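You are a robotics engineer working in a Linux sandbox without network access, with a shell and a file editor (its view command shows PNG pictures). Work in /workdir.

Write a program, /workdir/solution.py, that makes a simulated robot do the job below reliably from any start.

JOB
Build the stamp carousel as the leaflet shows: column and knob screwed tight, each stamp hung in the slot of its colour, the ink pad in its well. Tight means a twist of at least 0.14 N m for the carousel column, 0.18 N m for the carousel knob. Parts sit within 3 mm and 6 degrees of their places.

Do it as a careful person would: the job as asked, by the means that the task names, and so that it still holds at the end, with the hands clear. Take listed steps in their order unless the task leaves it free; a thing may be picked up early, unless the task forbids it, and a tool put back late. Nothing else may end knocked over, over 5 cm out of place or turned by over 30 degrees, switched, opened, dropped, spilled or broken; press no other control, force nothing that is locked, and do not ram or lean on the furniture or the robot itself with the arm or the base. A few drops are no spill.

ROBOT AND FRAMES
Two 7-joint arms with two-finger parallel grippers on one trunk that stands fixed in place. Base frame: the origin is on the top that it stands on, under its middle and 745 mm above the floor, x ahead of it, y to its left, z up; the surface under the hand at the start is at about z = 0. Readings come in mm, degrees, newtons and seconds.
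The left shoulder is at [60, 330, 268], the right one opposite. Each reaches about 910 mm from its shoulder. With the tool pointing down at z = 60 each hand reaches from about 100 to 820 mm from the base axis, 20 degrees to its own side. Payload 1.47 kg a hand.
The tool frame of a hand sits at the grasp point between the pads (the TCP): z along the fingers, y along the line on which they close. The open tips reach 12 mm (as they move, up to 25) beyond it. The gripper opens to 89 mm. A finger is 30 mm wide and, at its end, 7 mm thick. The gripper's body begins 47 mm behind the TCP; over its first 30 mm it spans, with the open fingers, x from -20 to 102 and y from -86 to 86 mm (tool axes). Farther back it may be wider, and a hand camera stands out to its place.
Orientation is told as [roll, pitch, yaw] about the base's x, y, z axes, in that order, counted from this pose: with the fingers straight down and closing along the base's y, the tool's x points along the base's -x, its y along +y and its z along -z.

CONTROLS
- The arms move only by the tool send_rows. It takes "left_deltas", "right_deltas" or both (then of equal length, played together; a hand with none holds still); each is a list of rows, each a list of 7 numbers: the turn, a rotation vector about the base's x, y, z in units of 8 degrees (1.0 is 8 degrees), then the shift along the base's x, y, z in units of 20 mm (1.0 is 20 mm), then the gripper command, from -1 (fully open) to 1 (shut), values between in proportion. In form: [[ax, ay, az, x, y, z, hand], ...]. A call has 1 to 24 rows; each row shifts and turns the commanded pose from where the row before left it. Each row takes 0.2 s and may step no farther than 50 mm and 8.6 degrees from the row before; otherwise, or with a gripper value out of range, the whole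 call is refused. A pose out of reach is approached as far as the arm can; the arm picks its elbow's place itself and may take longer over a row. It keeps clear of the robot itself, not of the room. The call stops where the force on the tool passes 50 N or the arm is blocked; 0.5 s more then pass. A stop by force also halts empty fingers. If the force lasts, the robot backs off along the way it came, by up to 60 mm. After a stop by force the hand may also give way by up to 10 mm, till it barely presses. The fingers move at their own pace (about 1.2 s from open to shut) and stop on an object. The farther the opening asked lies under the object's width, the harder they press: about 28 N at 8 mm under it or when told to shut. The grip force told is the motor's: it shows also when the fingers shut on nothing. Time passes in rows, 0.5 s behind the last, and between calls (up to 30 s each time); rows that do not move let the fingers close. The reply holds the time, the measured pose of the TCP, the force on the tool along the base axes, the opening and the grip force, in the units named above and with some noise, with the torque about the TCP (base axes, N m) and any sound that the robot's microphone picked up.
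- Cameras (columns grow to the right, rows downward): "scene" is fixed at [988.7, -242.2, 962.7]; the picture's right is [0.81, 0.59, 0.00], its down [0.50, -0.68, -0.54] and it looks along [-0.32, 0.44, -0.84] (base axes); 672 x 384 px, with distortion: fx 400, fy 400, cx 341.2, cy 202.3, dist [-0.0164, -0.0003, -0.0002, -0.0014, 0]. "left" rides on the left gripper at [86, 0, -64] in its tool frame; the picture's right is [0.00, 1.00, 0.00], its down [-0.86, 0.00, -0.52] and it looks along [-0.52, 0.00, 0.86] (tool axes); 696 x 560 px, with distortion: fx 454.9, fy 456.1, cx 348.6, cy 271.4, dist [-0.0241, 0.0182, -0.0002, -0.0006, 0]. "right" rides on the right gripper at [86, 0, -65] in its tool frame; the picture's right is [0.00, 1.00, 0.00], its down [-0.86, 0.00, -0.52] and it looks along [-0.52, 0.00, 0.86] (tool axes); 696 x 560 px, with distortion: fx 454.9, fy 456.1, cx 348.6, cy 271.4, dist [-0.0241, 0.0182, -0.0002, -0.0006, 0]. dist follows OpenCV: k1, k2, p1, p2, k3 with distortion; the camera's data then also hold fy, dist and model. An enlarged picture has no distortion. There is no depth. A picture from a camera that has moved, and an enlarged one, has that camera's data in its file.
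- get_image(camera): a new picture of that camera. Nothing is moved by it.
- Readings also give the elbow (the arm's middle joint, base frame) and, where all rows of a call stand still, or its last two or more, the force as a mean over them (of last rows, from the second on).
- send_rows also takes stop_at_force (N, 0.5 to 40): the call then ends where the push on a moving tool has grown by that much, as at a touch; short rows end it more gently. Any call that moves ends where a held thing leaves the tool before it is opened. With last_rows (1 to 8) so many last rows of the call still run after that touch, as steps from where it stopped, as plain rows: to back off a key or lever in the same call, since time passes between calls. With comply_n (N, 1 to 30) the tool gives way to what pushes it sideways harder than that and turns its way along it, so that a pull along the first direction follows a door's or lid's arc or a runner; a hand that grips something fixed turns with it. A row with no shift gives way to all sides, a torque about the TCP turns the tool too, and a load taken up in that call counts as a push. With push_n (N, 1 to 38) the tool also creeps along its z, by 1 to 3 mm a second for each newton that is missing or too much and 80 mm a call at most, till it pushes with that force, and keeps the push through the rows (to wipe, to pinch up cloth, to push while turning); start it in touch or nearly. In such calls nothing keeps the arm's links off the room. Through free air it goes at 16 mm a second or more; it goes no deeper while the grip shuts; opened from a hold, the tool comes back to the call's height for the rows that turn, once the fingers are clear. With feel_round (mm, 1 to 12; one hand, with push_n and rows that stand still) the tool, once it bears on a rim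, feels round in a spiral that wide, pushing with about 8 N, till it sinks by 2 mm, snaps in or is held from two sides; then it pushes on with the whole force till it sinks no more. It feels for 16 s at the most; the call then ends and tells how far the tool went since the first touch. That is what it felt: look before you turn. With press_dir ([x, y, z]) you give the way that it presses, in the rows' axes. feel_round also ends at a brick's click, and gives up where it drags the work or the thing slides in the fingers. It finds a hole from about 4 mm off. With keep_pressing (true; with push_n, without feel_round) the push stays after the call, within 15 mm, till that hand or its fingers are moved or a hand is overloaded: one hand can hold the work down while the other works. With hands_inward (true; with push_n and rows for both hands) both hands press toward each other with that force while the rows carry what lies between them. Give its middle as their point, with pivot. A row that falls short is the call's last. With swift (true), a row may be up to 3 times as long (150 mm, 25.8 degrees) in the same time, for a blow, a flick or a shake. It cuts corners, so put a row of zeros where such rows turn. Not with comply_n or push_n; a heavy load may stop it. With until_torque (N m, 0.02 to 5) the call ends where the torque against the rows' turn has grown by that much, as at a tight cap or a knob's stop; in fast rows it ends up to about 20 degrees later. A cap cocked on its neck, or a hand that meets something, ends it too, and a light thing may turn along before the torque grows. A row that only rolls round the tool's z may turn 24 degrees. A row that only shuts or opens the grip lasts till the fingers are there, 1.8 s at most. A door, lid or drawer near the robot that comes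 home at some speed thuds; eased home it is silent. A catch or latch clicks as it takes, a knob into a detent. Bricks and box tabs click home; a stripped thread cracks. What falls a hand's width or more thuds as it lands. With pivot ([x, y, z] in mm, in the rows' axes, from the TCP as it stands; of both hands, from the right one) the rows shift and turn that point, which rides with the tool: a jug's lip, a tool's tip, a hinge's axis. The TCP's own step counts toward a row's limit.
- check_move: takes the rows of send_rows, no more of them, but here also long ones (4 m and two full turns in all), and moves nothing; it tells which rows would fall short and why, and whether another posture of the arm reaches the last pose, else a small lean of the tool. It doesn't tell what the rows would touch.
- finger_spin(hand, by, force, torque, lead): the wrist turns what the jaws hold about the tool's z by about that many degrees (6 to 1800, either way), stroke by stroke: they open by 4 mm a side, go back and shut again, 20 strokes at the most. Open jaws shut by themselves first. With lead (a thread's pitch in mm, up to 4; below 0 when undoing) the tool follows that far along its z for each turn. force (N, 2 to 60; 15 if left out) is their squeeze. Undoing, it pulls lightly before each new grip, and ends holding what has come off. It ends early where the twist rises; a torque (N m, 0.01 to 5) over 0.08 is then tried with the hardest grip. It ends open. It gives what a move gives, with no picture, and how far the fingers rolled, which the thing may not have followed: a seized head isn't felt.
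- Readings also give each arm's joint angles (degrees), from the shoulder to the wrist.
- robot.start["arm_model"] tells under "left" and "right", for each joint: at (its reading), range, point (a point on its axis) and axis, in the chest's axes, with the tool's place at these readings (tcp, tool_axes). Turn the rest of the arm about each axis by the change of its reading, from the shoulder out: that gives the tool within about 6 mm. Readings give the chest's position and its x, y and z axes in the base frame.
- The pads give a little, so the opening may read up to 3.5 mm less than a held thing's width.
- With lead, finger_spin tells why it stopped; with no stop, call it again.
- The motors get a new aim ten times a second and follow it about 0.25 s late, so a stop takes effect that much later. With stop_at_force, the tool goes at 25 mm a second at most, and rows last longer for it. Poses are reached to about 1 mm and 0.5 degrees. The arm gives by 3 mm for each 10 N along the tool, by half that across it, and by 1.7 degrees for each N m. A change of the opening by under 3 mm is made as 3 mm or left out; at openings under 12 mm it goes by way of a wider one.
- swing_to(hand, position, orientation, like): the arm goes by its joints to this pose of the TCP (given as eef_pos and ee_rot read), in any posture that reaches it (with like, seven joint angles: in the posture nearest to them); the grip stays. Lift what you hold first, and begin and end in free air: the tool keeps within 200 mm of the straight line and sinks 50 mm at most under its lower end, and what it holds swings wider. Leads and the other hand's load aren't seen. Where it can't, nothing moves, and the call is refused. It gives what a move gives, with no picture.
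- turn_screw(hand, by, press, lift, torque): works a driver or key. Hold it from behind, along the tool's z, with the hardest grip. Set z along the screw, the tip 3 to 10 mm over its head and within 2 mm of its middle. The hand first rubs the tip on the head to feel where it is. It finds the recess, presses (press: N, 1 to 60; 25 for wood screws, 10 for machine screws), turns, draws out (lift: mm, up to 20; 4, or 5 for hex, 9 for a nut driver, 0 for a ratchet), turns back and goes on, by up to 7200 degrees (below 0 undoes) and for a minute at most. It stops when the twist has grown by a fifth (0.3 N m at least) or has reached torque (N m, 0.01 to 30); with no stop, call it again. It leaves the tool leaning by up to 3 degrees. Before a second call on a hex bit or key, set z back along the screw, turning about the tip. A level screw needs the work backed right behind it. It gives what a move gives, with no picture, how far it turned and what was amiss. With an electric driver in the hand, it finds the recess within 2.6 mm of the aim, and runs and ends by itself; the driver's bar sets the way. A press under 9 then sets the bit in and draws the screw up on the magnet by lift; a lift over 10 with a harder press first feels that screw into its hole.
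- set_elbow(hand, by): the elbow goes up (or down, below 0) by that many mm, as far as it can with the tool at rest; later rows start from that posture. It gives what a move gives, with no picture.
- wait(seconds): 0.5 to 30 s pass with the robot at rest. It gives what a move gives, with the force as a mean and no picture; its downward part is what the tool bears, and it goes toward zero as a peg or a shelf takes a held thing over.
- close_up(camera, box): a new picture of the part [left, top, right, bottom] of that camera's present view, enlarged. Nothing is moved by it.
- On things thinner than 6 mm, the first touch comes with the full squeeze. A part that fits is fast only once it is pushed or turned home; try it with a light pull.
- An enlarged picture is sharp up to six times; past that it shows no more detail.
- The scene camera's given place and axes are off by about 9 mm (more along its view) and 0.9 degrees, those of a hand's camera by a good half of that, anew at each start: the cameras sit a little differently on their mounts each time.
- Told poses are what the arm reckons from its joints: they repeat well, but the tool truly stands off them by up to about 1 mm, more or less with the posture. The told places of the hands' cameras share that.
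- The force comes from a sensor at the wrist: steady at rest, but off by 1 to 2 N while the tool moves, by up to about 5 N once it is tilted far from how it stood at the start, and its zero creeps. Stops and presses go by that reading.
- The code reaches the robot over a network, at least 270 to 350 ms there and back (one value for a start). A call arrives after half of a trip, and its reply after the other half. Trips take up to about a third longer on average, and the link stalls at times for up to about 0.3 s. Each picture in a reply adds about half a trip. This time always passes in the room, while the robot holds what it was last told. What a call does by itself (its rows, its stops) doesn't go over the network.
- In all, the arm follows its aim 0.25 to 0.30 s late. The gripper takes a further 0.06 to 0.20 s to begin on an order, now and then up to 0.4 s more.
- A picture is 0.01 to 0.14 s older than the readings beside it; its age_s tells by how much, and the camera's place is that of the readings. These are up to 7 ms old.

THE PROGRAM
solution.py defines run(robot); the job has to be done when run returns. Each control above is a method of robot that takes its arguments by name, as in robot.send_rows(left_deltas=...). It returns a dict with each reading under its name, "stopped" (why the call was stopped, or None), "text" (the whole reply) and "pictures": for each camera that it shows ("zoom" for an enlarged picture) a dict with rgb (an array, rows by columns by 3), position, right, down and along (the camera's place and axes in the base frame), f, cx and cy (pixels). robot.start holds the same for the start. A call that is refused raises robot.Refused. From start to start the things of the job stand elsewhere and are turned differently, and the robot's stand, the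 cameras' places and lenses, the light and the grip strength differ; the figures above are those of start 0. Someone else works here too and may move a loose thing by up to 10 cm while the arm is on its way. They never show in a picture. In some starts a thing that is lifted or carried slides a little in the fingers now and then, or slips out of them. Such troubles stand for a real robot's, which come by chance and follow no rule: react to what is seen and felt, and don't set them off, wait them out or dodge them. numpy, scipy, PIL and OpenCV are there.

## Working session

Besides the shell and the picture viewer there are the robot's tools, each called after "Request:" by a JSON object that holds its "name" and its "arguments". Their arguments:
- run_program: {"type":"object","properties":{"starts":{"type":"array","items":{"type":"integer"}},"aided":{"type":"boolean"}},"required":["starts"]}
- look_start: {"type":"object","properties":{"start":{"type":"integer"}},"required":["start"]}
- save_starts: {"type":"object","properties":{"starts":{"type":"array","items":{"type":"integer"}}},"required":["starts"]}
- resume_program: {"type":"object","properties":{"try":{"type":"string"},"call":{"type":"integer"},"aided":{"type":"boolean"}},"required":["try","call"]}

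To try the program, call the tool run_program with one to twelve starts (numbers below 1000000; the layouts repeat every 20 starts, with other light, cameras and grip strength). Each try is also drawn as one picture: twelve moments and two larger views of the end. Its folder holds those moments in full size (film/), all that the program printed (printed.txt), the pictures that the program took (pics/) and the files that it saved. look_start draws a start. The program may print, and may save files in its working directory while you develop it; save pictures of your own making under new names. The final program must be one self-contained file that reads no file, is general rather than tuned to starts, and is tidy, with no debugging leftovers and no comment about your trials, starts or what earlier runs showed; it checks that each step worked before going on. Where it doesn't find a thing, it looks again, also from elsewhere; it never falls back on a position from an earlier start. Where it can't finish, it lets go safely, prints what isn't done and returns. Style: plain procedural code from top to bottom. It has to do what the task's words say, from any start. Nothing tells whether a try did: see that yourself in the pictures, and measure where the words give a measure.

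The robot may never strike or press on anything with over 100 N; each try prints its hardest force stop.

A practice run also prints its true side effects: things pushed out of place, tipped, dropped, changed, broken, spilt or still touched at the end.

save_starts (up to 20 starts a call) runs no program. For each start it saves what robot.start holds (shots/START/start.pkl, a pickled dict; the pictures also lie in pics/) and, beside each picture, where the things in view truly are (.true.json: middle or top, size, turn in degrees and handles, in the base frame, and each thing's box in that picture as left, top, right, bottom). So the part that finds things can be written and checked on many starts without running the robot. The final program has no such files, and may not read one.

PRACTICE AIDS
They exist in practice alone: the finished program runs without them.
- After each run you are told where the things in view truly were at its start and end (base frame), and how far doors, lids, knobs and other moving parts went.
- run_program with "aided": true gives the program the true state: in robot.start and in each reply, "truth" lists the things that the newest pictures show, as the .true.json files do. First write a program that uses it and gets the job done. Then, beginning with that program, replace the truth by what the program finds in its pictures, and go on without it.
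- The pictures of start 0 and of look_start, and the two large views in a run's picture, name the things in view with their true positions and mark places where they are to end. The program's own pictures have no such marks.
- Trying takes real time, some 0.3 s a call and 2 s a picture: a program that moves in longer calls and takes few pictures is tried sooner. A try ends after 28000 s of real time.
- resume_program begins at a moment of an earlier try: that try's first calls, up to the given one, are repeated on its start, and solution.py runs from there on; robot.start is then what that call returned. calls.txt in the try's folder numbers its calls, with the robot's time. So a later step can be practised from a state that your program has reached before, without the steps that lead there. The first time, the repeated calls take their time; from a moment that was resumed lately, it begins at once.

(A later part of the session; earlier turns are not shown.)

```bash
cd /workdir && cat dev/p5.py
```

```text
# ---------------------------------------------------------------- looking round

LOOKOUTS = [("left", (540, 340, 330), -90), ("left", (550, 500, 320), 90), ("left", (540, 700, 320), -90),
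            ("left", (560, 0, 300), -90), ("right", (540, -260, 300), 90), ("left", (540, 160, 330), 90),
            ("left", (600, 540, 300), 180), ("right", (620, -120, 300), 180), ("left", (620, 260, 300), 180)]


def look_from(hand, pos, yaw):
    if not state["held"]:
        state["jaws"][hand] = FULL_OPENING
    travel(hand, np.array(pos, float), tool_rot(yaw))
    return look(hand)


def viewpoint(hand, point, roll, height, side=0.0):
    """A position and yaw from which the hand's camera, at this roll of the wrist, sees a point."""
    yaw = bearing(point - SHOULDER[hand]) - 180.0 + roll
    pos = point + tool_rot(yaw) @ [0.4 * (height + 64.0) - 86.0, side, -height]
    return drawn_in(hand, pos, 0.0, 630.0 - 0.6 * max(pos[2] - 220.0, 0.0)), yaw


def hand_for(point):
    return min(SHOULDER, key=lambda hand: np.linalg.norm(point - SHOULDER[hand]) - 100.0 * (hand == "left"))


def locate(name):
    """Looks for a thing whose place is not sure: round where it last was, then all over the table."""
    if name in things and name not in state["doubtful"]:
        return things[name]
    state["doubtful"].add(name)
    lookouts, views = LOOKOUTS, []
    if name in things:
        last = middle_of(things[name])
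        near = [(hand_for(last), *viewpoint(hand_for(last), last, roll, 280.0)) for roll in (70.0, -70.0)]
        lookouts = near + sorted(LOOKOUTS, key=lambda lookout: np.linalg.norm(lookout[1] - last))
    for lookout in lookouts:
        views.append(look_from(*lookout))
        review(views[-1])
        if name not in state["doubtful"] or not find([name], views[-3:], least=0.5):
            return things[name]
    if find([name], views, least=0.33):
        raise Trouble(f"the {name} is nowhere to be seen")
    return things[name]


def calibrate(hand, name, stations):
    """Learns how the hand's camera sits on its mount, from views all round a thing."""
    for _ in range(3):
        thing = locate(name)
        views = [look_from(hand, *viewpoint(hand, middle_of(thing), *station)) for station in stations]
        fitted, match = fit(thing, views, (20, 12, 8, 4, 2, 1), (20, 20, 0.01), (0.01, 0.01, 5), calibrate=hand)
        note("calibrated", hand, fitted, match, state["mount"][hand], against_truth(fitted))  #DBG
        if match > 0.7:
            accept(fitted)
            return views
        state["mount"][hand] = np.zeros(6)
        state["doubtful"].add(name)
    raise Trouble(f"the {hand} camera's views of the {name} do not agree")


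def survey():
    """Calibrates both cameras, finds the parts and maps the table."""
    for hand in SHOULDER:
        shift(hand, UP * max(320.0 - tool_pose(hand)[0][2], 0.0))
    views = [look_from(*LOOKOUTS[0])]
    find(["base"], views)
    views += calibrate("left", "base", [(140, 270, 60), (47, 190, 60), (-46, 270, -60), (-139, 190, -60)])
    views += [look_from(*lookout) for lookout in LOOKOUTS[1:4]]
    find_leaflet(views)
    find(["wheel"], views)
    views += calibrate("right", "wheel", [(-110, 230), (0, 170), (110, 230)])
    views.append(look_from(*LOOKOUTS[4]))
    find([name for name in ("pad", *STAMPS, *STACK) if name not in things], views[5:] + views[1:5:2])
    state["ground"][:] = 0.0
    for view in views:
        map_ground(view)


# ---------------------------------------------------------------- gripping

# Where a part can be held: (from height, to height, width, how far the fingertips go past the middle).
HOLDS = {"column": [(55, 95, 11.6, 13)], "ring": [(0, 8, 30, 3)], "wheel": [(6, 28, 24, 8)],
         "sleeve": [(0, 16, 20, 5)], "dish": [(0, 14, 58, 4)], "knob": [(20, 31, 27.4, 8.5), (0, 20, 13.2, 7)],
         "stamp": [(38, 59, 22, 7.5), (3, 13, 27.8, 5)], "pad": [(10, 20, 77, 3), (10, 20, 51, 3)]}
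ROLLING = ("column", "sleeve", "knob", "stamp")  # the parts that can lie on their side
HOVER, LIFT, SPARE = 90.0, 75.0, 14.0  # spare: how much wider than a part the fingers are opened


def overlap(thing, hold, pos, rot):
    """How much of the line along which the pads would touch the thing lies on them."""
    low, high, width, _ = hold
    line = (thing["pos"] + np.arange(low + 0.5, high)[:, None] * thing["rot"][:, 2] - pos) @ rot
    return int(((np.abs(line[:, 0]) < 13.0) & (line[:, 2] < tip_length(width) - 2.0)).sum())


def surroundings(thing):
    """The obstacles round a thing, what the fingertips must stay above, and the table's roughness."""
    under = [name for name in things if name == "base" and lowest(thing) > BASE_TOP - 5.0]
    maps = obstacles(without=[thing["name"], *under])
    return maps, np.maximum(np.maximum(maps[..., 0] - 0.8, tops_of([thing])), lowest(thing)), roughness()


def grasp_pose(thing, hold, closing, lean):
    """The tool's pose that closes on a thing along about this direction, leaning about it."""
    (low, high, width, depth), axis = hold, thing["rot"][:, 2]
    if abs(axis[2]) > 0.85:
        down, across = -axis * np.sign(axis[2]), unit(closing - (closing @ axis) * axis)
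    else:
        down, across, depth = -UP, unit(np.cross(axis, UP)), max(depth, 8.0)
    if thing["kind"] == "pad":
        across = thing["rot"][:, int(width > 60.0)]
    across = across * np.sign(across @ closing)
    along = turn(across * lean) @ down
    return (on_axis(thing, (low + high) / 2) + along * (depth - tip_length(width)),
            np.column_stack([np.cross(across, along), across, along]))


def make_grasp(thing, hand, hold, closing, lean, around):
    """A grasp, shifted and raised until the fingertips are clear, with its cost."""
    (pos, rot), (maps, floor, rough), width = grasp_pose(thing, hold, closing, lean), around, hold[2]
    along, opening = rot[:, 2], min(width + SPARE, FULL_OPENING)
    fingers = np.vstack([pos + along * (tip_length(width) - tip_length(gap)) + hand_points(round(gap))[0] @ rot.T
                         for gap in (width + 10.0, opening)])
    offsets = [slide * unit(flat(rot[:, 0])) for slide in (0.0, 7.0, -7.0)]
    offset = min((aside + UP * max((floor[cells(fingers + aside)] + 1.0 - fingers[:, 2]).max(), 0.0)
                  for aside in offsets), key=np.linalg.norm)
    pos, fingers = pos + offset, fingers + offset
    low_tips = fingers[fingers[:, 2] < lowest(thing) + 12.0]
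    contact = overlap(thing, hold, pos, rot)
    cost = IMPOSSIBLE if contact < 4 else pose_cost(
        hand, [pos, pos - along * HOVER / 3, pos - along * HOVER, pos + UP * LIFT], rot, opening, maps)
    cost += (0.3 * max(7 - contact, 0) + 2.0 * HOLDS[thing["kind"]].index(hold) + 0.04 * abs(lean)
             + 4.0 * abs(rot[2, 1]) + 60.0 * rough[cells(low_tips)].max(initial=0.0)
             + 3.0 * sum(np.linalg.norm(turn_vector(rot @ failed.T)) % 180.0 < 35.0
                         for failed in state["failed"].get(thing["name"], [])))
    return {"hand": hand, "hold": hold, "lean": lean, "pos": pos, "rot": rot, "cost": cost,
            "held": dict(relative(thing, pos, rot), hand=hand, hold=hold)}


def grasps(thing, hands, holds, leans):
    """The possible grasps of a thing, the easiest first."""
    around, found = surroundings(thing), []
    for hold in holds:
        if thing["kind"] == "pad":
            closings = [sign * thing["rot"][:, int(hold[2] > 60.0)] for sign in (1, -1)]
        elif abs(thing["rot"][2, 2]) > 0.85:
            closings = [heading(angle) for angle in range(0, 360, 15)]
        else:
            closings = [sign * np.cross(thing["rot"][:, 2], UP) for sign in (1, -1)]
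        found += [make_grasp(thing, hand, hold, closing, lean, around) for hand in hands
                  for closing in closings for lean in leans
                  if np.linalg.norm(flat(thing["pos"] - SHOULDER[hand])) < 860.0]
    return sorted((grasp for grasp in found if grasp["cost"] < IMPOSSIBLE), key=lambda grasp: grasp["cost"])


def size_of(thing):
    return np.linalg.norm(corners_of(thing) - middle_of(thing), axis=1).max()


def approach(grasp):
    """Hovers before a grasp and looks; returns it corrected, or None if the thing is not as thought."""
    hand, name = grasp["hand"], grasp["held"]["name"]
    before = things[name]
    state["jaws"][hand] = min(grasp["hold"][2] + SPARE, FULL_OPENING)
    travel(hand, grasp["pos"] - grasp["rot"][:, 2] * HOVER, grasp["rot"])
    wide = look(hand)
    review(wide)
    thing = things[name]
    if np.linalg.norm(middle_of(thing) - middle_of(before)) > 15.0:
        return None
    thing, score = polish(thing, [look(hand, middle_of(thing), size_of(thing) + 10.0)], (3, 1.5, 0.7), enough=0.65)
    note("seen", thing, score, "was", before, against_truth(thing))  #DBG
    if score < 0.42:
        state["doubtful"].add(name)
        if find([name], [wide], least=0.5) or np.linalg.norm(things[name]["pos"] - before["pos"]) < 10.0:
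            state["refuted"].setdefault(name, []).append(before["pos"])
            state["doubtful"].add(name)
        return None
    accept(thing)
    if angle_between(thing["rot"][:, 2], before["rot"][:, 2]) > 20.0:
        return None
    better = make_grasp(thing, hand, grasp["hold"], grasp["rot"][:, 1], grasp["lean"], surroundings(thing))
    return better if better["cost"] < grasp["cost"] + 4.0 else None


def close_in(hand, pos, rot, way=45.0):
    """Moves along the fingers into a pose, feeling the last of the way; returns how far it fell short."""
    move(hand, pos - rot[:, 2] * way, rot)
    short = feel_along(hand, rot[:, 2] * way, force=5.0, step=4.0)
    if short:
        shift(hand, -rot[:, 2] * 2.0)
    return short


def grip(grasp):
    """Takes the thing with this grasp, and checks that it is between the fingers."""
    hand, hold, name = grasp["hand"], grasp["hold"], grasp["held"]["name"]
    short = close_in(hand, grasp["pos"], grasp["rot"])
    reached = overlap(things[name], hold, *tool_pose(hand)) >= 3
    if not reached or not -4.5 < set_jaws(hand, 0.0) - hold[2] < 2.5:
        note("missed", short, reached, reading(hand, "opening"))  #DBG
        state["failed"].setdefault(name, []).append(grasp["rot"])
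        set_jaws(hand, hold[2] + SPARE)
        shift(hand, -grasp["rot"][:, 2] * (HOVER - short))
        raise Trouble(f"the fingers did not get hold of the {name}")
    note("gripped", name, short, reading(hand, "opening"), reading(hand, "grip_force"))  #DBG
    state["held"] = dict(relative(things[name], *tool_pose(hand)), hand=hand, hold=hold, tries=0)
    del things[name]


def held_thing():
    """The held part where it now is; it must still be between the fingers."""
    held = state["held"]
    if reading(held["hand"], "opening") < held["hold"][2] - 5.0:
        raise Trouble(f"the {held['name']} slipped out of the fingers")
    return in_room(held, *tool_pose(held["hand"]))


def measure_held(view, blockers=()):
    """Measures how the part now sits in the fingers, as it may have slid or swung there."""
    thing, (pos, rot) = held_thing(), view["tool"]
    low, high = thing["hold"][:2]
    best = (thing, 0.0)
    for slide, swung in [(0, 0), (4, 0), (0, 9), (0, -9), (8, 0), (4, 9), (4, -9), (2, 20), (2, -20), (13, 0)]:
        start = moved(thing, -UP * slide, rot[:, 1] * swung, about=on_axis(thing, (low + high) / 2))
        best = max(best, fit(start, [view], (3, 1.5, 0.6), (3, 1, 2), (1, 5, 3), rot, blockers), key=by_score)
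        if best[1] > 0.66:
            break
    note("held", relative(best[0], pos, rot), best[1], "was", state["held"], against_truth(best[0]))  #DBG
    if best[1] < 0.4:
        raise Trouble(f"the {thing['name']} is not seen in the fingers")
    state["held"] = relative(best[0], pos, rot)


def let_go(spare=SPARE):
    thing = held_thing()
    set_jaws(thing["hand"], thing["hold"][2] + spare)
    state["held"] = None
    state["failed"].pop(thing["name"], None)
    things[thing["name"]] = new_thing(thing["name"], thing["pos"], thing["rot"])
    shift(thing["hand"], UP * 20.0, 7.0)
    shift(thing["hand"], UP * (LIFT - 20.0))


# ---------------------------------------------------------------- setting things down

def levelled(up, yaw):
    """The tool's orientation at this yaw in which a direction of its own frame points up."""
    return turn(UP * yaw) @ turn(swing(TOOL_DOWN @ up, UP)) @ TOOL_DOWN


def free_spots(hand, radius, maps, origin):
    """Clear and even spots on the table that the left hand reaches well, as (cost, point)."""
    taken = (maps[..., 0] > 0.0).astype(np.float32)
    reach = {side: np.linalg.norm(GRID - SHOULDER[side][:2], axis=-1) for side in SHOULDER}
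    cost = (300.0 * cv2.dilate(roughness(), disc(radius + 8.0)) + 300.0 * cv2.blur(roughness(), (int(radius) + 1,) * 2)
            + 0.015 * np.maximum(np.abs(reach["left"] - 520.0) - 50.0, 0.0) + 4.0 * cv2.blur(taken, (70, 70))
            + 0.003 * np.linalg.norm(GRID - origin[:2], axis=-1)
            + IMPOSSIBLE * (cv2.dilate(taken, disc(radius + 4.0)) + (reach["left"] > 670.0) + (reach[hand] > 690.0)))
    for point in state["bad spots"]:
        cost += 10.0 * (np.linalg.norm(GRID - point[:2], axis=-1) < 40.0)
    spots = []
    while len(spots) < 8 and cost.min() < IMPOSSIBLE:
        point = GRID.reshape(-1, 2)[cost.argmin()]
        spots.append((float(cost.min()), np.array([*point, 0.0])))
        cost[np.linalg.norm(GRID - point, axis=-1) < 35.0] = IMPOSSIBLE
    return spots


def resting_pose(held, rot, spot):
    """Where the tool stands when the held part touches the table at a spot, and the part there."""
    thing = in_room(held, np.zeros(3), rot)
    pos = spot - flat(middle_of(thing)) - UP * lowest(thing)
    return pos, moved(thing, pos)


def resting_way(held):
    """How the held part can come to rest, upright or else on its side: what points up, and the cost."""
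    axis = held["rot"][:, 2]
    side = unit(np.cross([0.0, 1.0, 0.0], axis))
    for cost, up in [(0.0, axis), (12.0, -side * np.sign(side[2]))][:1 + (held["kind"] in ROLLING)]:
        rot, lean = levelled(up, 0.0), angle_between(up, -UP)
        fingers = resting_pose(held, rot, np.zeros(3))[0] + hand_points(round(held["hold"][2]))[0] @ rot.T
        if lean < 57.0 and fingers[:, 2].min() > -8.0:
            return up, cost + 0.04 * lean + 0.4 * max(1.0 - fingers[:, 2].min(), 0.0)
    return None, IMPOSSIBLE


def raising_cost(thing, maps):
    """How hard it will be to grip a lying part so that the left hand can stand it up."""
    hold, across = HOLDS[thing["kind"]][0], np.cross(thing["rot"][:, 2], UP)
    poses = [grasp_pose(thing, hold, sign * across, sign * -45.0) for sign in (1, -1)]
    return min(pose_cost("left", [pos + UP * 8.0, pos - rot[:, 2] * HOVER], rot, hold[2] + SPARE, maps)
               for pos, rot in poses)


def plan_rest(held, origin, maps):
    """The best spot, not far from the origin, and turn of the tool for setting the held part down."""
    (up, way_cost), hand = resting_way(held), held["hand"]
    opening, best = min(held["hold"][2] + SPARE, FULL_OPENING), {"cost": IMPOSSIBLE}
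    if way_cost >= IMPOSSIBLE:
        return best
    radius = np.linalg.norm(corners_of(resting_pose(held, levelled(up, 0.0), np.zeros(3))[1])[:, :2], axis=1).max()
    for spot_cost, spot in free_spots(hand, radius, maps, origin):
        for yaw in range(0, 360, 20):
            rot = levelled(up, yaw)
            pos, thing = resting_pose(held, rot, spot)
            cost = way_cost + spot_cost + pose_cost(hand, [pos, pos + UP * (BOARD_TOP + LIFT)], rot, opening, maps)
            if cost < best["cost"] and tilt_of(thing) > 45.0:
                cost += raising_cost(thing, maps)
            if cost < best["cost"]:
                best = {"cost": cost, "rot": rot, "spot": spot, "thing": thing}
    return best


def set_down():
    """Sets the held part down gently on a free spot."""
    hand = state["held"]["hand"]
    for _ in range(4):
        plan = plan_rest(state["held"], held_thing()["pos"], obstacles())
        if plan["cost"] >= IMPOSSIBLE:
            break
        note("rest", plan["thing"], plan["cost"], yaw_and_lean(plan["rot"]))  #DBG
        travel(hand, resting_pose(state["held"], plan["rot"], plan["spot"])[0] + UP * (BOARD_TOP + LIFT), plan["rot"])
        planned = held_thing()
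        measure_held(look(hand, middle_of(planned), size_of(planned) + 12.0))
        rot = turn(swing(held_thing()["rot"][:, 2], plan["thing"]["rot"][:, 2])) @ plan["rot"]
        if np.linalg.norm(turn_vector(rot @ plan["rot"].T)) > 8.0:
            continue
        move(hand, resting_pose(state["held"], rot, plan["spot"])[0] + UP * 34.0, rot)
        touched = feel_along(hand, -UP * 41.0, enough=BOARD_TOP + 9.0)
        note("touch", touched, held_thing(), reading(hand, "wrist_force"))  #DBG
        if touched and lowest(held_thing()) < BOARD_TOP + 9.0:
            return let_go()
        state["bad spots"].append(plan["spot"])
        shift(hand, UP * LIFT)
    raise Trouble(f"there is no place to set the {state['held']['name']} down")


def plan_relay(thing):
    """The grasp, of either hand, that best brings a part nearer or nearer to upright."""
    options = grasps(thing, SHOULDER, HOLDS[thing["kind"]], (0, -15, 15, -25, 25, -35, 35, -45, 45, -55, 55))
    options = [(grasp, grasp["cost"] + resting_way(grasp["held"])[1]) for grasp in options]
    maps, tried, best = obstacles(without=[thing["name"]]), set(), (None, IMPOSSIBLE)
    for grasp, least_cost in sorted(options, key=by_score):
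        key = (grasp["hand"], grasp["hold"], *np.round(grasp["held"]["rot"][:, 2], 1))
        if key not in tried and len(tried) < 12 and least_cost < best[1] - 3.0:
            tried.add(key)
            best = min(best, (grasp, grasp["cost"] + plan_rest(grasp["held"], thing["pos"], maps)["cost"]), key=by_score)
    return best[0]
```

Request:
{"name": "run_program", "arguments": {"starts": [7,9,19,0,4,10], "aided": true}}

```text
start 7: the program ran to its end; ended at 1661 s after 724 calls; force stops 0; side effects: none; picture: runs/021_start7/film.png
truly, at the start (base frame, mm): stamp carousel base middle [536.0, 253.0, 16.0], turned -132.0 degrees; bearing ring middle [590.0, 20.0, 21.0], turned 0.0 degrees; red office stamp middle [714.0, 686.0, 30.0], turned -68.0 degrees; orange office stamp middle [710.0, 520.0, 30.0], turned -51.0 degrees; yellow office stamp middle [424.0, 545.0, 38.0], turned 7.0 degrees; green office stamp middle [509.0, 638.0, 38.0], turned -156.0 degrees; teal office stamp middle [628.0, 581.0, 38.0], turned 155.0 degrees; blue office stamp middle [407.0, 626.0, 38.0], turned -115.0 degrees; purple office stamp middle [678.0, 594.0, 38.0], turned 170.0 degrees; pink office stamp middle [602.0, 665.0, 38.0], turned 122.0 degrees; slotted wheel middle [503.0, -153.0, 22.0], turned 175.0 degrees; spacer sleeve middle [710.0, -12.0, 8.0], turned 157.0 degrees; clip dish middle [644.0, -204.0, 12.0], turned -4.0 degrees; blue ink pad tin middle [445.0, 484.0, 18.0], turned -101.0 degrees; carousel column middle [435.0, 20.0, 67.0], turned 0.0 degrees; carousel knob middle [632.0, -74.0, 24.0], turned 0.0 degrees
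truly, at the end (base frame, mm): stamp carousel base middle [536.0, 253.0, 16.0], turned -132.0 degrees; red office stamp middle [525.0, 326.0, 73.0], turned 177.0 degrees; orange office stamp middle [509.0, 284.0, 73.0], turned -19.0 degrees; yellow office stamp middle [527.0, 245.0, 73.0], turned 38.0 degrees; green office stamp middle [567.0, 228.0, 73.0], turned 39.0 degrees; teal office stamp middle [608.0, 246.0, 73.0], turned 66.0 degrees; blue office stamp middle [623.0, 288.0, 73.0], turned -115.0 degrees; purple office stamp middle [606.0, 328.0, 73.0], turned 146.0 degrees; pink office stamp middle [564.0, 344.0, 73.0], turned 169.0 degrees; slotted wheel middle [566.0, 286.0, 90.0], turned -134.0 degrees; clip dish middle [566.0, 287.0, 128.0], turned -47.0 degrees; blue ink pad tin middle [461.0, 413.0, 16.0], turned -129.0 degrees; carousel knob middle [566.0, 286.0, 141.0], turned -4.0 degrees; stamp board middle [542.0, 556.0, 4.0], turned 95.0 degrees; stamp carousel leaflet middle [256.0, 242.0, 133.0], turned 89.0 degrees; yellow t-shirt middle [229.0, 674.0, 30.0], its own corners (two of the hem, then the upper outer ends) [[247.0, 771.0, 6.0], [305.0, 621.0, 7.0], [265.0, 631.0, 6.0], [185.0, 754.0, 9.0]], the middle of its top edge [222.0, 646.0, 8.0], 22% lying open
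red stamp: stopped in row 13 (left hand): the held thing left the tool; the commanded pose is now the measured one
pad: stopped in row 15 (left hand): the held thing left the tool; the commanded pose is now the measured one
pad: the fingers did not get hold of the pad
pad: the pad is nowhere to be seen
pad: the pad is nowhere to be seen
pad: the pad is nowhere to be seen
pad: the hands cannot get at the pad
pad: the pad is nowhere to be seen
pad: the hands cannot get at the pad
pad: the hands cannot get at the pad
pad: the hands cannot get at the pad
pad: the pad is nowhere to be seen
pad: the hands cannot get at the pad
Not done: pad.

start 9: the program ran to its end; ended at 960 s after 371 calls; force stops 0; side effects: stamp green on the floor; stamp wheel was dropped, not set down; picture: runs/021_start9/film.png
truly, at the start (base frame, mm): stamp carousel base middle [563.0, 257.0, 16.0], turned 77.0 degrees; bearing ring middle [590.0, 20.0, 21.0], turned 0.0 degrees; red office stamp middle [531.0, 561.0, 38.0], turned 55.0 degrees; orange office stamp middle [492.0, 617.0, 38.0], turned 97.0 degrees; yellow office stamp middle [405.0, 645.0, 38.0], turned 166.0 degrees; green office stamp middle [639.0, 528.0, 38.0], turned 36.0 degrees; teal office stamp middle [694.0, 715.0, 30.0], turned -137.0 degrees; blue office stamp middle [713.0, 605.0, 30.0], turned 144.0 degrees; purple office stamp middle [456.0, 510.0, 38.0], turned 147.0 degrees; pink office stamp middle [393.0, 487.0, 38.0], turned 67.0 degrees; slotted wheel middle [475.0, -174.0, 22.0], turned -156.0 degrees; spacer sleeve middle [557.0, -27.0, 16.0], turned -164.0 degrees; clip dish middle [713.0, -196.0, 11.0], turned 176.0 degrees; blue ink pad tin middle [506.0, 698.0, 15.0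], turned 22.0 degrees; carousel column middle [435.0, 20.0, 67.0], turned 0.0 degrees; carousel knob middle [619.0, -91.0, 24.0], turned 21.0 degrees
truly, at the end (base frame, mm): stamp carousel base middle [564.0, 257.0, 16.0], turned 77.0 degrees; bearing ring middle [554.0, 213.0, 72.0], turned -68.0 degrees; red office stamp middle [477.0, 559.0, 21.0], turned -131.0 degrees; orange office stamp middle [492.0, 617.0, 38.0], turned 98.0 degrees; yellow office stamp middle [405.0, 645.0, 38.0], turned 166.0 degrees; green office stamp middle [977.0, 851.0, -726.0], turned 141.0 degrees; teal office stamp middle [694.0, 715.0, 30.0], turned -137.0 degrees; blue office stamp middle [713.0, 605.0, 30.0], turned 144.0 degrees; purple office stamp middle [456.0, 510.0, 38.0], turned 147.0 degrees; pink office stamp middle [393.0, 487.0, 38.0], turned 67.0 degrees; slotted wheel middle [586.0, 526.0, 22.0], turned 161.0 degrees; spacer sleeve middle [557.0, -27.0, 16.0], turned -164.0 degrees; clip dish middle [713.0, -196.0, 11.0], turned 176.0 degrees; blue ink pad tin middle [506.0, 698.0, 15.0], turned 22.0 degrees; carousel column middle [553.0, 213.0, 78.0], turned -23.0 degrees; carousel knob middle [619.0, -91.0, 24.0], turned 21.0 degrees
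column: the column is not screwed down
column: the column is not screwed down
wheel: the base is not where it was
wheel: the wheel is not seen in the fingers
wheel: the base is not where it was
wheel: the wheel is not seen in the fingers
wheel: the base is not where it was
wheel: the wheel is not seen in the fingers
Not done: wheel, sleeve, dish, knob, yellow stamp, green stamp, teal stamp, blue stamp, purple stamp, pink stamp, red stamp, orange stamp, pad.

start 19: the program ran to its end; ended at 703 s after 257 calls; force stops 0; side effects: stamp wheel was dropped, not set down; picture: runs/021_start19/film.png
truly, at the start (base frame, mm): stamp carousel base middle [559.0, 245.0, 16.0], turned -142.0 degrees; bearing ring middle [590.0, 20.0, 21.0], turned 0.0 degrees; red office stamp middle [709.0, 620.0, 30.0], turned 74.0 degrees; orange office stamp middle [715.0, 674.0, 30.0], turned -2.0 degrees; yellow office stamp middle [426.0, 562.0, 38.0], turned 68.0 degrees; green office stamp middle [456.0, 652.0, 38.0], turned 167.0 degrees; teal office stamp middle [556.0, 708.0, 30.0], turned -138.0 degrees; blue office stamp middle [575.0, 576.0, 38.0], turned 133.0 degrees; purple office stamp middle [662.0, 528.0, 38.0], turned 142.0 degrees; pink office stamp middle [714.0, 470.0, 30.0], turned 48.0 degrees; slotted wheel middle [481.0, -174.0, 22.0], turned 80.0 degrees; spacer sleeve middle [510.0, 20.0, 16.0], turned 0.0 degrees; clip dish middle [657.0, -111.0, 15.0], turned -5.0 degrees; blue ink pad tin middle [433.0, 474.0, 18.0], turned -149.0 degrees; carousel column middle [435.0, 20.0, 67.0], turned 0.0 degrees; carousel knob middle [688.0, -47.0, 24.0], turned -178.0 degrees
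truly, at the end (base frame, mm): stamp carousel base middle [559.0, 245.0, 16.0], turned -142.0 degrees; bearing ring middle [595.0, 272.0, 72.0], turned 65.0 degrees; red office stamp middle [712.0, 627.0, 30.0], turned 80.0 degrees; orange office stamp middle [715.0, 674.0, 30.0], turned -2.0 degrees; yellow office stamp middle [426.0, 562.0, 38.0], turned 68.0 degrees; green office stamp middle [456.0, 652.0, 38.0], turned 167.0 degrees; teal office stamp middle [556.0, 708.0, 30.0], turned -138.0 degrees; blue office stamp middle [606.0, 653.0, 20.0], turned 163.0 degrees; purple office stamp middle [718.0, 496.0, 13.0], turned 43.0 degrees; pink office stamp middle [732.0, 416.0, 13.0], turned 14.0 degrees; slotted wheel middle [567.0, 521.0, 22.0], turned 178.0 degrees; spacer sleeve middle [510.0, 20.0, 16.0], turned 0.0 degrees; clip dish middle [657.0, -111.0, 15.0], turned -5.0 degrees; blue ink pad tin middle [433.0, 474.0, 18.0], turned -149.0 degrees; carousel column middle [595.0, 273.0, 78.0], turned 21.0 degrees; carousel knob middle [688.0, -47.0, 24.0], turned -178.0 degrees
wheel: the base is not where it was
wheel: the wheel is not seen in the fingers
wheel: the base is not where it was
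wheel: the wheel is not seen in the fingers
wheel: the base is not where it was
wheel: the wheel is not seen in the fingers
Not done: wheel, sleeve, dish, knob, yellow stamp, green stamp, teal stamp, blue stamp, purple stamp, pink stamp, red stamp, orange stamp, pad.

start 0: the program ran to its end; ended at 1285 s after 609 calls; force stops 0; side effects: none; picture: runs/021_start0/film.png
truly, at the start (base frame, mm): stamp carousel base middle [540.0, 200.0, 16.0], turned 14.0 degrees; bearing ring middle [590.0, 20.0, 21.0], turned 0.0 degrees; red office stamp middle [514.0, 671.0, 38.0], turned 34.0 degrees; orange office stamp middle [712.0, 521.0, 30.0], turned -7.0 degrees; yellow office stamp middle [437.0, 673.0, 38.0], turned -40.0 degrees; green office stamp middle [708.0, 667.0, 30.0], turned -165.0 degrees; teal office stamp middle [754.0, 565.0, 13.0], turned -73.0 degrees; blue office stamp middle [499.0, 523.0, 38.0], turned -56.0 degrees; purple office stamp middle [580.0, 673.0, 38.0], turned 159.0 degrees; pink office stamp middle [552.0, 542.0, 38.0], turned 40.0 degrees; slotted wheel middle [472.0, -103.0, 22.0], turned 100.0 degrees; spacer sleeve middle [654.0, -38.0, 16.0], turned -65.0 degrees; clip dish middle [610.0, -121.0, 15.0], turned 68.0 degrees; blue ink pad tin middle [417.0, 579.0, 18.0], turned -110.0 degrees; carousel column middle [435.0, 20.0, 67.0], turned 0.0 degrees; carousel knob middle [718.0, -182.0, 16.0], turned 54.0 degrees
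truly, at the end (base frame, mm): stamp carousel base middle [540.0, 200.0, 16.0], turned 14.0 degrees; red office stamp middle [507.0, 133.0, 73.0], turned -62.0 degrees; orange office stamp middle [545.0, 157.0, 73.0], turned -89.0 degrees; yellow office stamp middle [552.0, 199.0, 73.0], turned -62.0 degrees; green office stamp middle [529.0, 238.0, 73.0], turned 55.0 degrees; teal office stamp middle [485.0, 245.0, 73.0], turned -158.0 degrees; blue office stamp middle [450.0, 221.0, 73.0], turned -135.0 degrees; purple office stamp middle [440.0, 178.0, 73.0], turned -133.0 degrees; pink office stamp middle [464.0, 141.0, 73.0], turned 22.0 degrees; slotted wheel middle [496.0, 189.0, 90.0], turned 11.0 degrees; clip dish middle [496.0, 189.0, 128.0], turned 70.0 degrees; blue ink pad tin middle [628.0, 200.0, 22.0], turned 14.0 degrees; carousel knob middle [496.0, 189.0, 141.0], turned 101.0 degrees; stamp board middle [540.0, 555.0, 4.0], turned 90.0 degrees; stamp carousel leaflet middle [263.0, 257.0, 133.0], turned 87.0 degrees; yellow t-shirt middle [229.0, 674.0, 30.0], its own corners (two of the hem, then the upper outer ends) [[247.0, 771.0, 6.0], [305.0, 621.0, 7.0], [265.0, 631.0, 6.0], [185.0, 754.0, 9.0]], the middle of its top edge [222.0, 646.0, 8.0], 22% lying open
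column: the column is not screwed down
dish: the fingers did not get hold of the dish
purple stamp: stopped in row 11 (left hand): the held thing left the tool; the commanded pose is now the measured one
teal stamp: the teal stamp is not seen in its place
pad: the pad slipped out of the fingers
The carousel is built.

start 4: the program ran to its end; ended at 1327 s after 617 calls; force stops 0; side effects: none; picture: runs/021_start4/film.png
truly, at the start (base frame, mm): stamp carousel base middle [595.0, 227.0, 16.0], turned -93.0 degrees; bearing ring middle [590.0, 20.0, 21.0], turned 0.0 degrees; red office stamp middle [537.0, 714.0, 30.0], turned -34.0 degrees; orange office stamp middle [421.0, 469.0, 38.0], turned 17.0 degrees; yellow office stamp middle [674.0, 649.0, 38.0], turned -101.0 degrees; green office stamp middle [484.0, 486.0, 38.0], turned 90.0 degrees; teal office stamp middle [584.0, 556.0, 38.0], turned -173.0 degrees; blue office stamp middle [745.0, 481.0, 13.0], turned 93.0 degrees; purple office stamp middle [639.0, 508.0, 38.0], turned -9.0 degrees; pink office stamp middle [422.0, 646.0, 38.0], turned 178.0 degrees; slotted wheel middle [491.0, -135.0, 22.0], turned -12.0 degrees; spacer sleeve middle [426.0, -17.0, 16.0], turned 72.0 degrees; clip dish middle [651.0, -71.0, 15.0], turned 72.0 degrees; blue ink pad tin middle [408.0, 549.0, 18.0], turned -9.0 degrees; carousel column middle [435.0, 20.0, 67.0], turned 0.0 degrees; carousel knob middle [684.0, -242.0, 16.0], turned -42.0 degrees
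truly, at the end (base frame, mm): stamp carousel base middle [595.0, 227.0, 16.0], turned -93.0 degrees; red office stamp middle [540.0, 270.0, 73.0], turned -122.0 degrees; orange office stamp middle [558.0, 229.0, 73.0], turned 63.0 degrees; yellow office stamp middle [599.0, 214.0, 73.0], turned -70.0 degrees; green office stamp middle [640.0, 233.0, 73.0], turned 33.0 degrees; teal office stamp middle [655.0, 274.0, 73.0], turned -157.0 degrees; blue office stamp middle [638.0, 314.0, 73.0], turned 43.0 degrees; purple office stamp middle [595.0, 331.0, 73.0], turned 22.0 degrees; pink office stamp middle [556.0, 310.0, 73.0], turned 134.0 degrees; slotted wheel middle [597.0, 272.0, 90.0], turned -88.0 degrees; clip dish middle [598.0, 272.0, 128.0], turned 76.0 degrees; blue ink pad tin middle [570.0, 144.0, 22.0], turned -93.0 degrees; carousel knob middle [597.0, 272.0, 141.0], turned -80.0 degrees; stamp board middle [540.0, 555.0, 4.0], turned 90.0 degrees; stamp carousel leaflet middle [264.0, 245.0, 133.0], turned 90.0 degrees; yellow t-shirt middle [229.0, 674.0, 30.0], its own corners (two of the hem, then the upper outer ends) [[247.0, 771.0, 6.0], [305.0, 621.0, 7.0], [265.0, 631.0, 6.0], [185.0, 754.0, 9.0]], the middle of its top edge [222.0, 646.0, 8.0], 22% lying open
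column: the column is not screwed down
column: the column is not screwed down
column: the column is not screwed down
knob: the knob slipped out of the fingers
knob: the knob slipped out of the fingers
The carousel is built.

start 10: the program ran to its end; ended at 1474 s after 685 calls; force stops 0; side effects: none; picture: runs/021_start10/film.png
truly, at the start (base frame, mm): stamp carousel base middle [589.0, 253.0, 16.0], turned 179.0 degrees; bearing ring middle [578.0, 23.0, 21.0], turned 3.0 degrees; red office stamp middle [582.0, 581.0, 38.0], turned 158.0 degrees; orange office stamp middle [490.0, 508.0, 38.0], turned -105.0 degrees; yellow office stamp middle [362.0, 543.0, 30.0], turned -137.0 degrees; green office stamp middle [345.0, 480.0, 13.0], turned -81.0 degrees; teal office stamp middle [749.0, 553.0, 13.0], turned 94.0 degrees; blue office stamp middle [714.0, 691.0, 30.0], turned -35.0 degrees; purple office stamp middle [601.0, 695.0, 30.0], turned -178.0 degrees; pink office stamp middle [426.0, 645.0, 38.0], turned 11.0 degrees; slotted wheel middle [505.0, -132.0, 22.0], turned -66.0 degrees; spacer sleeve middle [632.0, 3.0, 16.0], turned -149.0 degrees; clip dish middle [707.0, -152.0, 12.0], turned 68.0 degrees; blue ink pad tin middle [507.0, 686.0, 16.0], turned -170.0 degrees; carousel column middle [423.0, 16.0, 67.0], turned 3.0 degrees; carousel knob middle [668.0, -48.0, 24.0], turned 139.0 degrees
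truly, at the end (base frame, mm): stamp carousel base middle [589.0, 253.0, 16.0], turned 179.0 degrees; yellow office stamp middle [576.0, 253.0, 73.0], turned -170.0 degrees; green office stamp middle [594.0, 213.0, 73.0], turned -40.0 degrees; teal office stamp middle [633.0, 193.0, 73.0], turned -89.0 degrees; blue office stamp middle [674.0, 210.0, 73.0], turned -46.0 degrees; purple office stamp middle [691.0, 251.0, 73.0], turned 107.0 degrees; pink office stamp middle [675.0, 291.0, 73.0], turned 26.0 degrees; slotted wheel middle [634.0, 252.0, 90.0], turned 179.0 degrees; clip dish middle [633.0, 251.0, 128.0], turned 101.0 degrees; blue ink pad tin middle [505.0, 274.0, 22.0], turned 179.0 degrees; carousel knob middle [634.0, 252.0, 141.0], turned 148.0 degrees; stamp board middle [540.0, 555.0, 4.0], turned 90.0 degrees; stamp carousel leaflet middle [260.0, 245.0, 133.0], turned 90.0 degrees; yellow t-shirt middle [229.0, 674.0, 30.0], its own corners (two of the hem, then the upper outer ends) [[247.0, 771.0, 6.0], [305.0, 621.0, 7.0], [265.0, 631.0, 6.0], [185.0, 754.0, 9.0]], the middle of its top edge [222.0, 646.0, 8.0], 22% lying open; grey felt basket middle [242.0, 675.0, 15.0], turned 90.0 degrees
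wheel: the base is not where it was
wheel: the wheel is not seen in the fingers
green stamp: the hands cannot get at the green stamp
green stamp: the hands cannot get at the green stamp
green stamp: the hands cannot get at the green stamp
green stamp: the hands cannot get at the green stamp
green stamp: the hands cannot get at the green stamp
green stamp: the fingers did not get hold of the green stamp
The carousel is built.
```

```bash
cd /workdir && cat lg.sh && grep -n "TROUBLE\|CRASH" runs/021_start19/out.txt | head; ./lg.sh 021_start19 100 175 "  at " | cut -c1-260
```

```text
#!/bin/bash
# lg.sh RUN from to [extra-exclude]
awk -v a=$2 -v b=$3 '$1+0>=a && $1+0<=b' runs/$1/out.txt | grep -v -E "  at |torque grew|changed by as much${4:+|$4}" | sed 's/ stamp//g' | cut -c1-${W:-210}
85:123 305s TROUBLE the base is not where it was
146:149 388s TROUBLE the wheel is not seen in the fingers
167:166 424s TROUBLE the base is not where it was
231:192 509s TROUBLE the wheel is not seen in the fingers
301:228 605s TROUBLE the base is not where it was
357:254 695s TROUBLE the wheel is not seen in the fingers
100 258s gripped ring 0.00 28.80 26.60
104 265s held <ring [0.1 0.3 26.3] t178.8>-2 y-59.5> 1.00 was <ring [-0.4 -0.5 26.3] t179.8>8 y-59.5> E[0.4 -0.3 0.5] t0 y65.0
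104 265s column <column [595.2 273.2 18.5] t0.7>-117 y-143.1> 0.72 [0.1 1.2 0.0]
104 265s found <base [559.6 246.1 -0.0] t0.7>-113 y-142.6> 1.00 E[0.5 1.0 -0.0] t0 y-142.0
107 276s lowered 5.27 0.77 [-0.1 0.5 0.3] E[0.4 0.4 0.8] t0 y65.0
111 281s in place? <ring [595.1 272.8 69.3] t0.9>-17 y-142.6> 0.99 0.75 0.80 [0.1 0.1 0.8] E[0.2 0.8 1.3] t0 y65.0
111 281s found <ring [595.0 272.7 69.3] t0.7>-113 y-142.6> 1.00 E[-0.0 0.6 1.3] t0 y65.0
111 281s plan wheel direct left [6 28 24 8] 0 2.46 [480.6 -173.7 42.9] [90.00 [-0.3 -0.2 0.0]]
114 287s seen <wheel [481.1 -173.9 8.1] t0.2>138 y80.1> 1.12 was <wheel [480.7 -173.9 9.0] t0.4>124 y80.7> E[0.0 0.1 0.1] t0 y80.0
114 287s found <wheel [481.1 -173.9 8.1] t0.2>138 y80.1> 1.00 E[0.0 0.1 0.1] t0 y80.0
117 295s gripped wheel 0.00 23.60 26.40
122 305s held <wheel [0.3 0.4 34.5] t179.6>-50 y-170.3> 0.77 was <wheel [-0.4 0.7 35.1] t179.8>-18 y-170.4> E[0.9 1.0 1.1] t0 y-142.0
123 305s base <base [559.9 246.3 -0.0] t0.7>-113 y-142.8> 0.18 [0.3 0.1 -0.0]
123 305s TROUBLE the base is not where it was
127 310s not found [[base [None 0.00]]]
129 316s doubt <green [457.3 653.4 9.0] t1.0>146 y0.3> [<green [455.6 667.6 3.3] t0.9>148 y1.7> 0.35] E[0.9 1.7 1.0] t0 y167.0
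129 316s found <green [438.3 736.5 17.9] t68.9>-77 y-85.1> 0.68 E[-11.2 57.2 -9.3] t0 y167.0
129 316s not found [[base [None 0.00]]]
131 320s doubt <sleeve [508.6 19.1 11.5] t0.2>-112 y0.0> [<sleeve [517.0 24.5 16.7] t0.2>-111 y0.0> 0.04] E[-1.4 -1.0 3.5] t0 y0.0
131 320s not found [[sleeve [None 0.00]]]
131 320s not found [[base [None 0.00]]]
133 325s not found [[sleeve [None 0.00]]]
133 325s not found [[base [None 0.00]]]
135 331s not found [[sleeve [None 0.00]]]
135 331s not found [[base [None 0.00]]]
137 335s doubt <dish [656.5 -109.9 9.3] t0.1>-124 y-7.1> [<dish [657.0 -111.3 8.3] t9.3>-8 y-7.2> 0.02] E[-0.5 1.1 1.3] t0 y-5.0
137 335s doubt <knob [687.5 -45.7 9.3] t0.2>-27 y-0.0> [<knob [687.5 -45.7 9.3] t0.2>-27 y-0.0> 0.00] E[-0.4 1.3 1.3] t0 y-178.0
137 335s doubt <sleeve [508.6 19.1 11.5] t0.2>-112 y0.0> [<sleeve [508.6 19.1 11.5] t0.2>-112 y0.0> 0.00] E[-1.4 -1.0 3.5] t0 y0.0
137 335s not found [[dish [None 0.00]] [knob [<knob [794.0 -3.5 26.1] t90.3>126 y-139.1> 0.20]] [sleeve [None 0.00]]]
137 335s not found [[base [None 0.00]]]
139 346s doubt <pad [433.2 475.8 9.9] t1.3>-165 y-149.5> [<pad [432.4 475.2 7.6] t2.4>133 y-148.8> 0.21] E[-0.0 1.7 1.9] t0 y-149.0
139 346s doubt <yellow [425.5 563.8 8.8] t0.5>-72 y1.4> [<yellow [421.2 566.0 18.9] t0.5>-75 y1.4> 0.01] E[-0.5 1.5 0.8] t0 y68.0
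139 346s doubt <teal [556.2 708.0 0.5] t0.9>108 y-1.3> [<teal [555.8 702.7 0.2] t0.8>102 y-1.9> 0.03] E[0.1 0.4 0.5] t0 y-138.0
139 346s doubt <purple [661.5 527.7 7.8] t0.7>-19 y-4.5> [<purple [661.7 527.5 8.7] t0.9>-13 y-4.1> 0.13] E[-0.1 -0.4 -0.2] t0 y142.0
139 346s doubt <red [709.2 619.9 -0.4] t0.5>-68 y-9.9> [<red [706.6 618.0 0.1] t0.5>-68 y-10.0> 0.00] E[0.3 -0.3 -0.4] t0 y74.0
139 346s doubt <orange [714.0 674.6 0.3] t1.4>-33 y-1.5> [<orange [713.3 673.5 4.7] t1.4>-32 y-1.4> 0.11] E[-0.4 0.2 0.3] t0 y-2.0
139 346s doubt <blue [575.6 576.7 7.5] t0.5>145 y1.1> [<blue [575.2 576.4 7.3] t0.5>146 y1.1> 0.03] E[0.4 0.9 -0.5] t0 y133.0
139 346s found <yellow [216.5 659.9 12.1] t35.4>4 y-0.6> 0.63 E[-192.1 99.2 -1.4] t0 y68.0
139 346s not found [[blue [None 0.00]] [dish [None 0.00]] [knob [<knob [795.3 699.2 14.3] t66.4>-21 y-8.8> 0.22]] [orange [<orange [737.9 736.6 28.2] t107.9>-99 y82.3> 0.33]] [pad [None 0.00]] [purple [None 0.0
139 346s not found [[base [None 0.00]]]
141 356s doubt <teal [556.2 708.0 0.5] t0.9>108 y-1.3> [<teal [555.8 708.2 0.6] t0.9>109 y-1.3> 0.00] E[0.1 0.4 0.5] t0 y-138.0
141 356s doubt <purple [661.5 527.7 7.8] t0.7>-19 y-4.5> [<purple [662.0 528.0 -0.5] t0.6>-1 y-3.5> 0.34] E[-0.1 -0.4 -0.2] t0 y142.0
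141 356s doubt <green [438.3 736.5 17.9] t68.9>-77 y-85.1> [<green [433.1 740.1 15.4] t69.3>-79 y-86.4> 0.06] E[-11.2 57.2 -9.3] t0 y167.0
141 356s doubt <blue [575.6 576.7 7.5] t0.5>145 y1.1> [<blue [575.6 576.7 7.5] t0.5>145 y1.1> 0.00] E[0.4 0.9 -0.5] t0 y133.0
141 356s not found [[blue [None 0.00]] [dish [None 0.00]] [green [None 0.00]] [knob [None 0.00]] [orange [<orange [462.3 881.9 9.8] t45.2>-90 y-62.3> 0.27]] [pad [None 0.00]] [purple [None 0.00]] [red [None 0.0
141 356s not found [[base [None 0.00]]]
142 363s    >> send_rows heard: thud
144 366s found <dish [655.5 -110.5 9.7] t7.9>-8 y0.3> 1.00 E[-0.5 0.4 1.6] t0 y-5.0
144 366s found <knob [687.4 -45.3 4.1] t0.1>-54 y0.2> 1.02 E[-0.6 1.6 -3.9] t0 y-178.0
144 366s found <sleeve [506.0 22.0 3.8] t0.0>151 y-0.0> 0.95 E[-4.0 2.0 -4.2] t0 y0.0
144 366s not found [[blue [None 0.00]] [green [<green [303.2 -108.9 8.7] t46.8>-143 y-138.0> 0.29]] [orange [None 0.00]] [pad [None 0.00]] [purple [None 0.00]] [red [None 0.00]] [teal [None 0.00]]]
144 366s not found [[base [None 0.00]]]
147 378s doubt <green [438.3 736.5 17.9] t68.9>-77 y-85.1> [<green [445.7 733.1 18.2] t74.5>-86 y-113.9> 0.05] E[-11.2 57.2 -9.3] t0 y167.0
147 378s doubt <blue [575.6 576.7 7.5] t0.5>145 y1.1> [<blue [575.0 579.1 15.1] t0.7>151 y1.3> 0.07] E[-29.6 -75.1 15.5] t90 y156.0
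147 378s found <orange [714.5 674.6 0.1] t0.6>-36 y0.4> 0.87 E[-0.3 0.4 0.1] t0 y-2.0
147 378s found <pad [430.5 470.4 3.7] t0.4>-175 y-149.4> 1.04 E[-2.6 -3.6 -4.3] t0 y-149.0
147 378s found <purple [662.8 524.7 4.0] t0.7>-5 y0.1> 0.62 E[1.2 -3.3 -4.0] t0 y142.0
147 378s found <red [708.9 620.6 0.1] t0.7>-64 y-5.4> 0.67 E[0.0 0.3 0.1] t0 y74.0
147 378s found <teal [555.9 708.7 2.5] t0.5>124 y-0.1> 0.77 E[-0.2 0.9 2.5] t0 y-138.0
147 378s found <blue [588.8 569.5 8.2] t31.9>103 y99.9> 0.57 E[-19.8 -67.0 11.7] t90 y156.0
147 378s not found [[green [<green [584.9 598.8 29.3] t85.0>-169 y-139.7> 0.38]]]
147 378s found <base [556.6 244.3 0.0] t0.1>-49 y-142.5> 0.67 E[-2.3 -0.7 0.0] t0 y-142.0
149 388s held <wheel [-2.5 -0.8 33.0] t170.2>0 y-167.3> 0.18 was <wheel [0.3 0.4 34.5] t179.6>-50 y-170.3> E[30.7 -335.0 134.1] t14 y178.0
149 388s TROUBLE the wheel is not seen in the fingers
153 394s doubt <wheel [592.8 271.7 0.4] t0.3>27 y-142.5> [<wheel [593.5 274.9 13.6] t11.5>-91 y-138.3> 0.06] E[31.9 -335.3 -25.6] t14 y178.0
153 394s not found [[green [<green [325.7 -143.2 25.0] t87.3>148 y-149.3> 0.38]] [wheel [None 0.00]]]
153 394s not found [[wheel [None 0.00]]]
155 402s doubt <purple [662.8 524.7 4.0] t0.7>-5 y0.1> [<purple [663.2 520.6 4.6] t0.5>-8 y0.1> 0.25] E[1.2 -3.3 -4.0] t0 y142.0
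155 402s doubt <blue [588.8 569.5 8.2] t31.9>103 y99.9> [<blue [582.5 561.0 13.5] t27.4>82 y96.7> 0.11] E[-19.8 -67.0 11.7] t90 y156.0
155 402s doubt <wheel [592.8 271.7 0.4] t0.3>27 y-142.5> [<wheel [591.0 270.1 10.2] t8.2>-40 y-144.9> 0.04] E[31.9 -335.3 -25.6] t14 y178.0
155 402s found <green [453.2 668.2 0.2] t0.3>7 y-0.8> 0.54 E[-2.6 16.2 -7.8] t0 y167.0
155 402s found <purple [663.6 524.0 12.0] t1.0>76 y-0.2> 0.66 E[1.7 -3.4 4.0] t0 y142.0
155 402s found <wheel [566.0 611.2 28.6] t14.6>-143 y177.8> 0.82 E[2.1 2.0 2.2] t14 y178.0
155 402s not found [[blue [<blue [589.4 563.7 -0.8] t0.1>-47 y0.0> 0.24]]]
155 402s plan wheel direct left [6 28 24 8] -12 6.57 [555.7 606.7 64.4] [167.11 [11.6 0.1 -0.0]]
157 408s not found [[blue [<blue [662.1 659.5 21.1] t100.8>158 y5.4> 0.16]]]
158 408s seen <wheel [564.3 609.2 26.8] t14.6>-147 y177.8> 0.71 was <wheel [566.0 611.2 28.6] t14.6>-143 y177.8> E[0.4 0.2 0.4] t14 y178.0
158 408s found <wheel [564.3 609.2 26.8] t14.6>-147 y177.8> 1.00 E[0.4 0.2 0.4] t14 y178.0
161 417s gripped wheel 0.00 23.20 27.00
165 424s held <wheel [11.3 0.1 36.2] t168.3>179 y166.6> 0.74 was <wheel [11.0 -0.1 37.6] t167.8>179 y166.8> E[1.3 0.9 1.4] t0 y-142.0
166 424s base <base [558.0 244.4 0.0] t0.1>-49 y-142.6> 0.09 [1.4 0.1 -0.0]
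166 424s TROUBLE the base is not where it was
170 430s doubt <knob [687.4 -45.3 4.1] t0.1>-54 y0.2> [<knob [685.7 -40.8 4.8] t0.1>-33 y0.3> 0.15] E[-0.6 1.6 -3.9] t0 y-178.0
170 430s not found [[blue [None 0.00]] [knob [<knob [693.0 -72.7 12.4] t50.4>104 y111.5> 0.43]]]
170 430s not found [[base [None 0.00]]]
172 436s not found [[blue [None 0.00]] [knob [None 0.00]]]
172 436s not found [[base [None 0.00]]]
174 440s doubt <sleeve [506.0 22.0 3.8] t0.0>151 y-0.0> [<sleeve [503.0 19.1 1.0] t0.0>158 y-0.0> 0.06] E[-4.0 2.0 -4.2] t0 y0.0
174 440s found <knob [371.3 624.1 11.4] t75.8>-46 y-69.7> 0.63 E[-305.8 660.0 -8.7] t0 y-178.0
174 440s not found [[blue [None 0.00]] [sleeve [None 0.00]]]
174 440s not found [[base [None 0.00]]]
```

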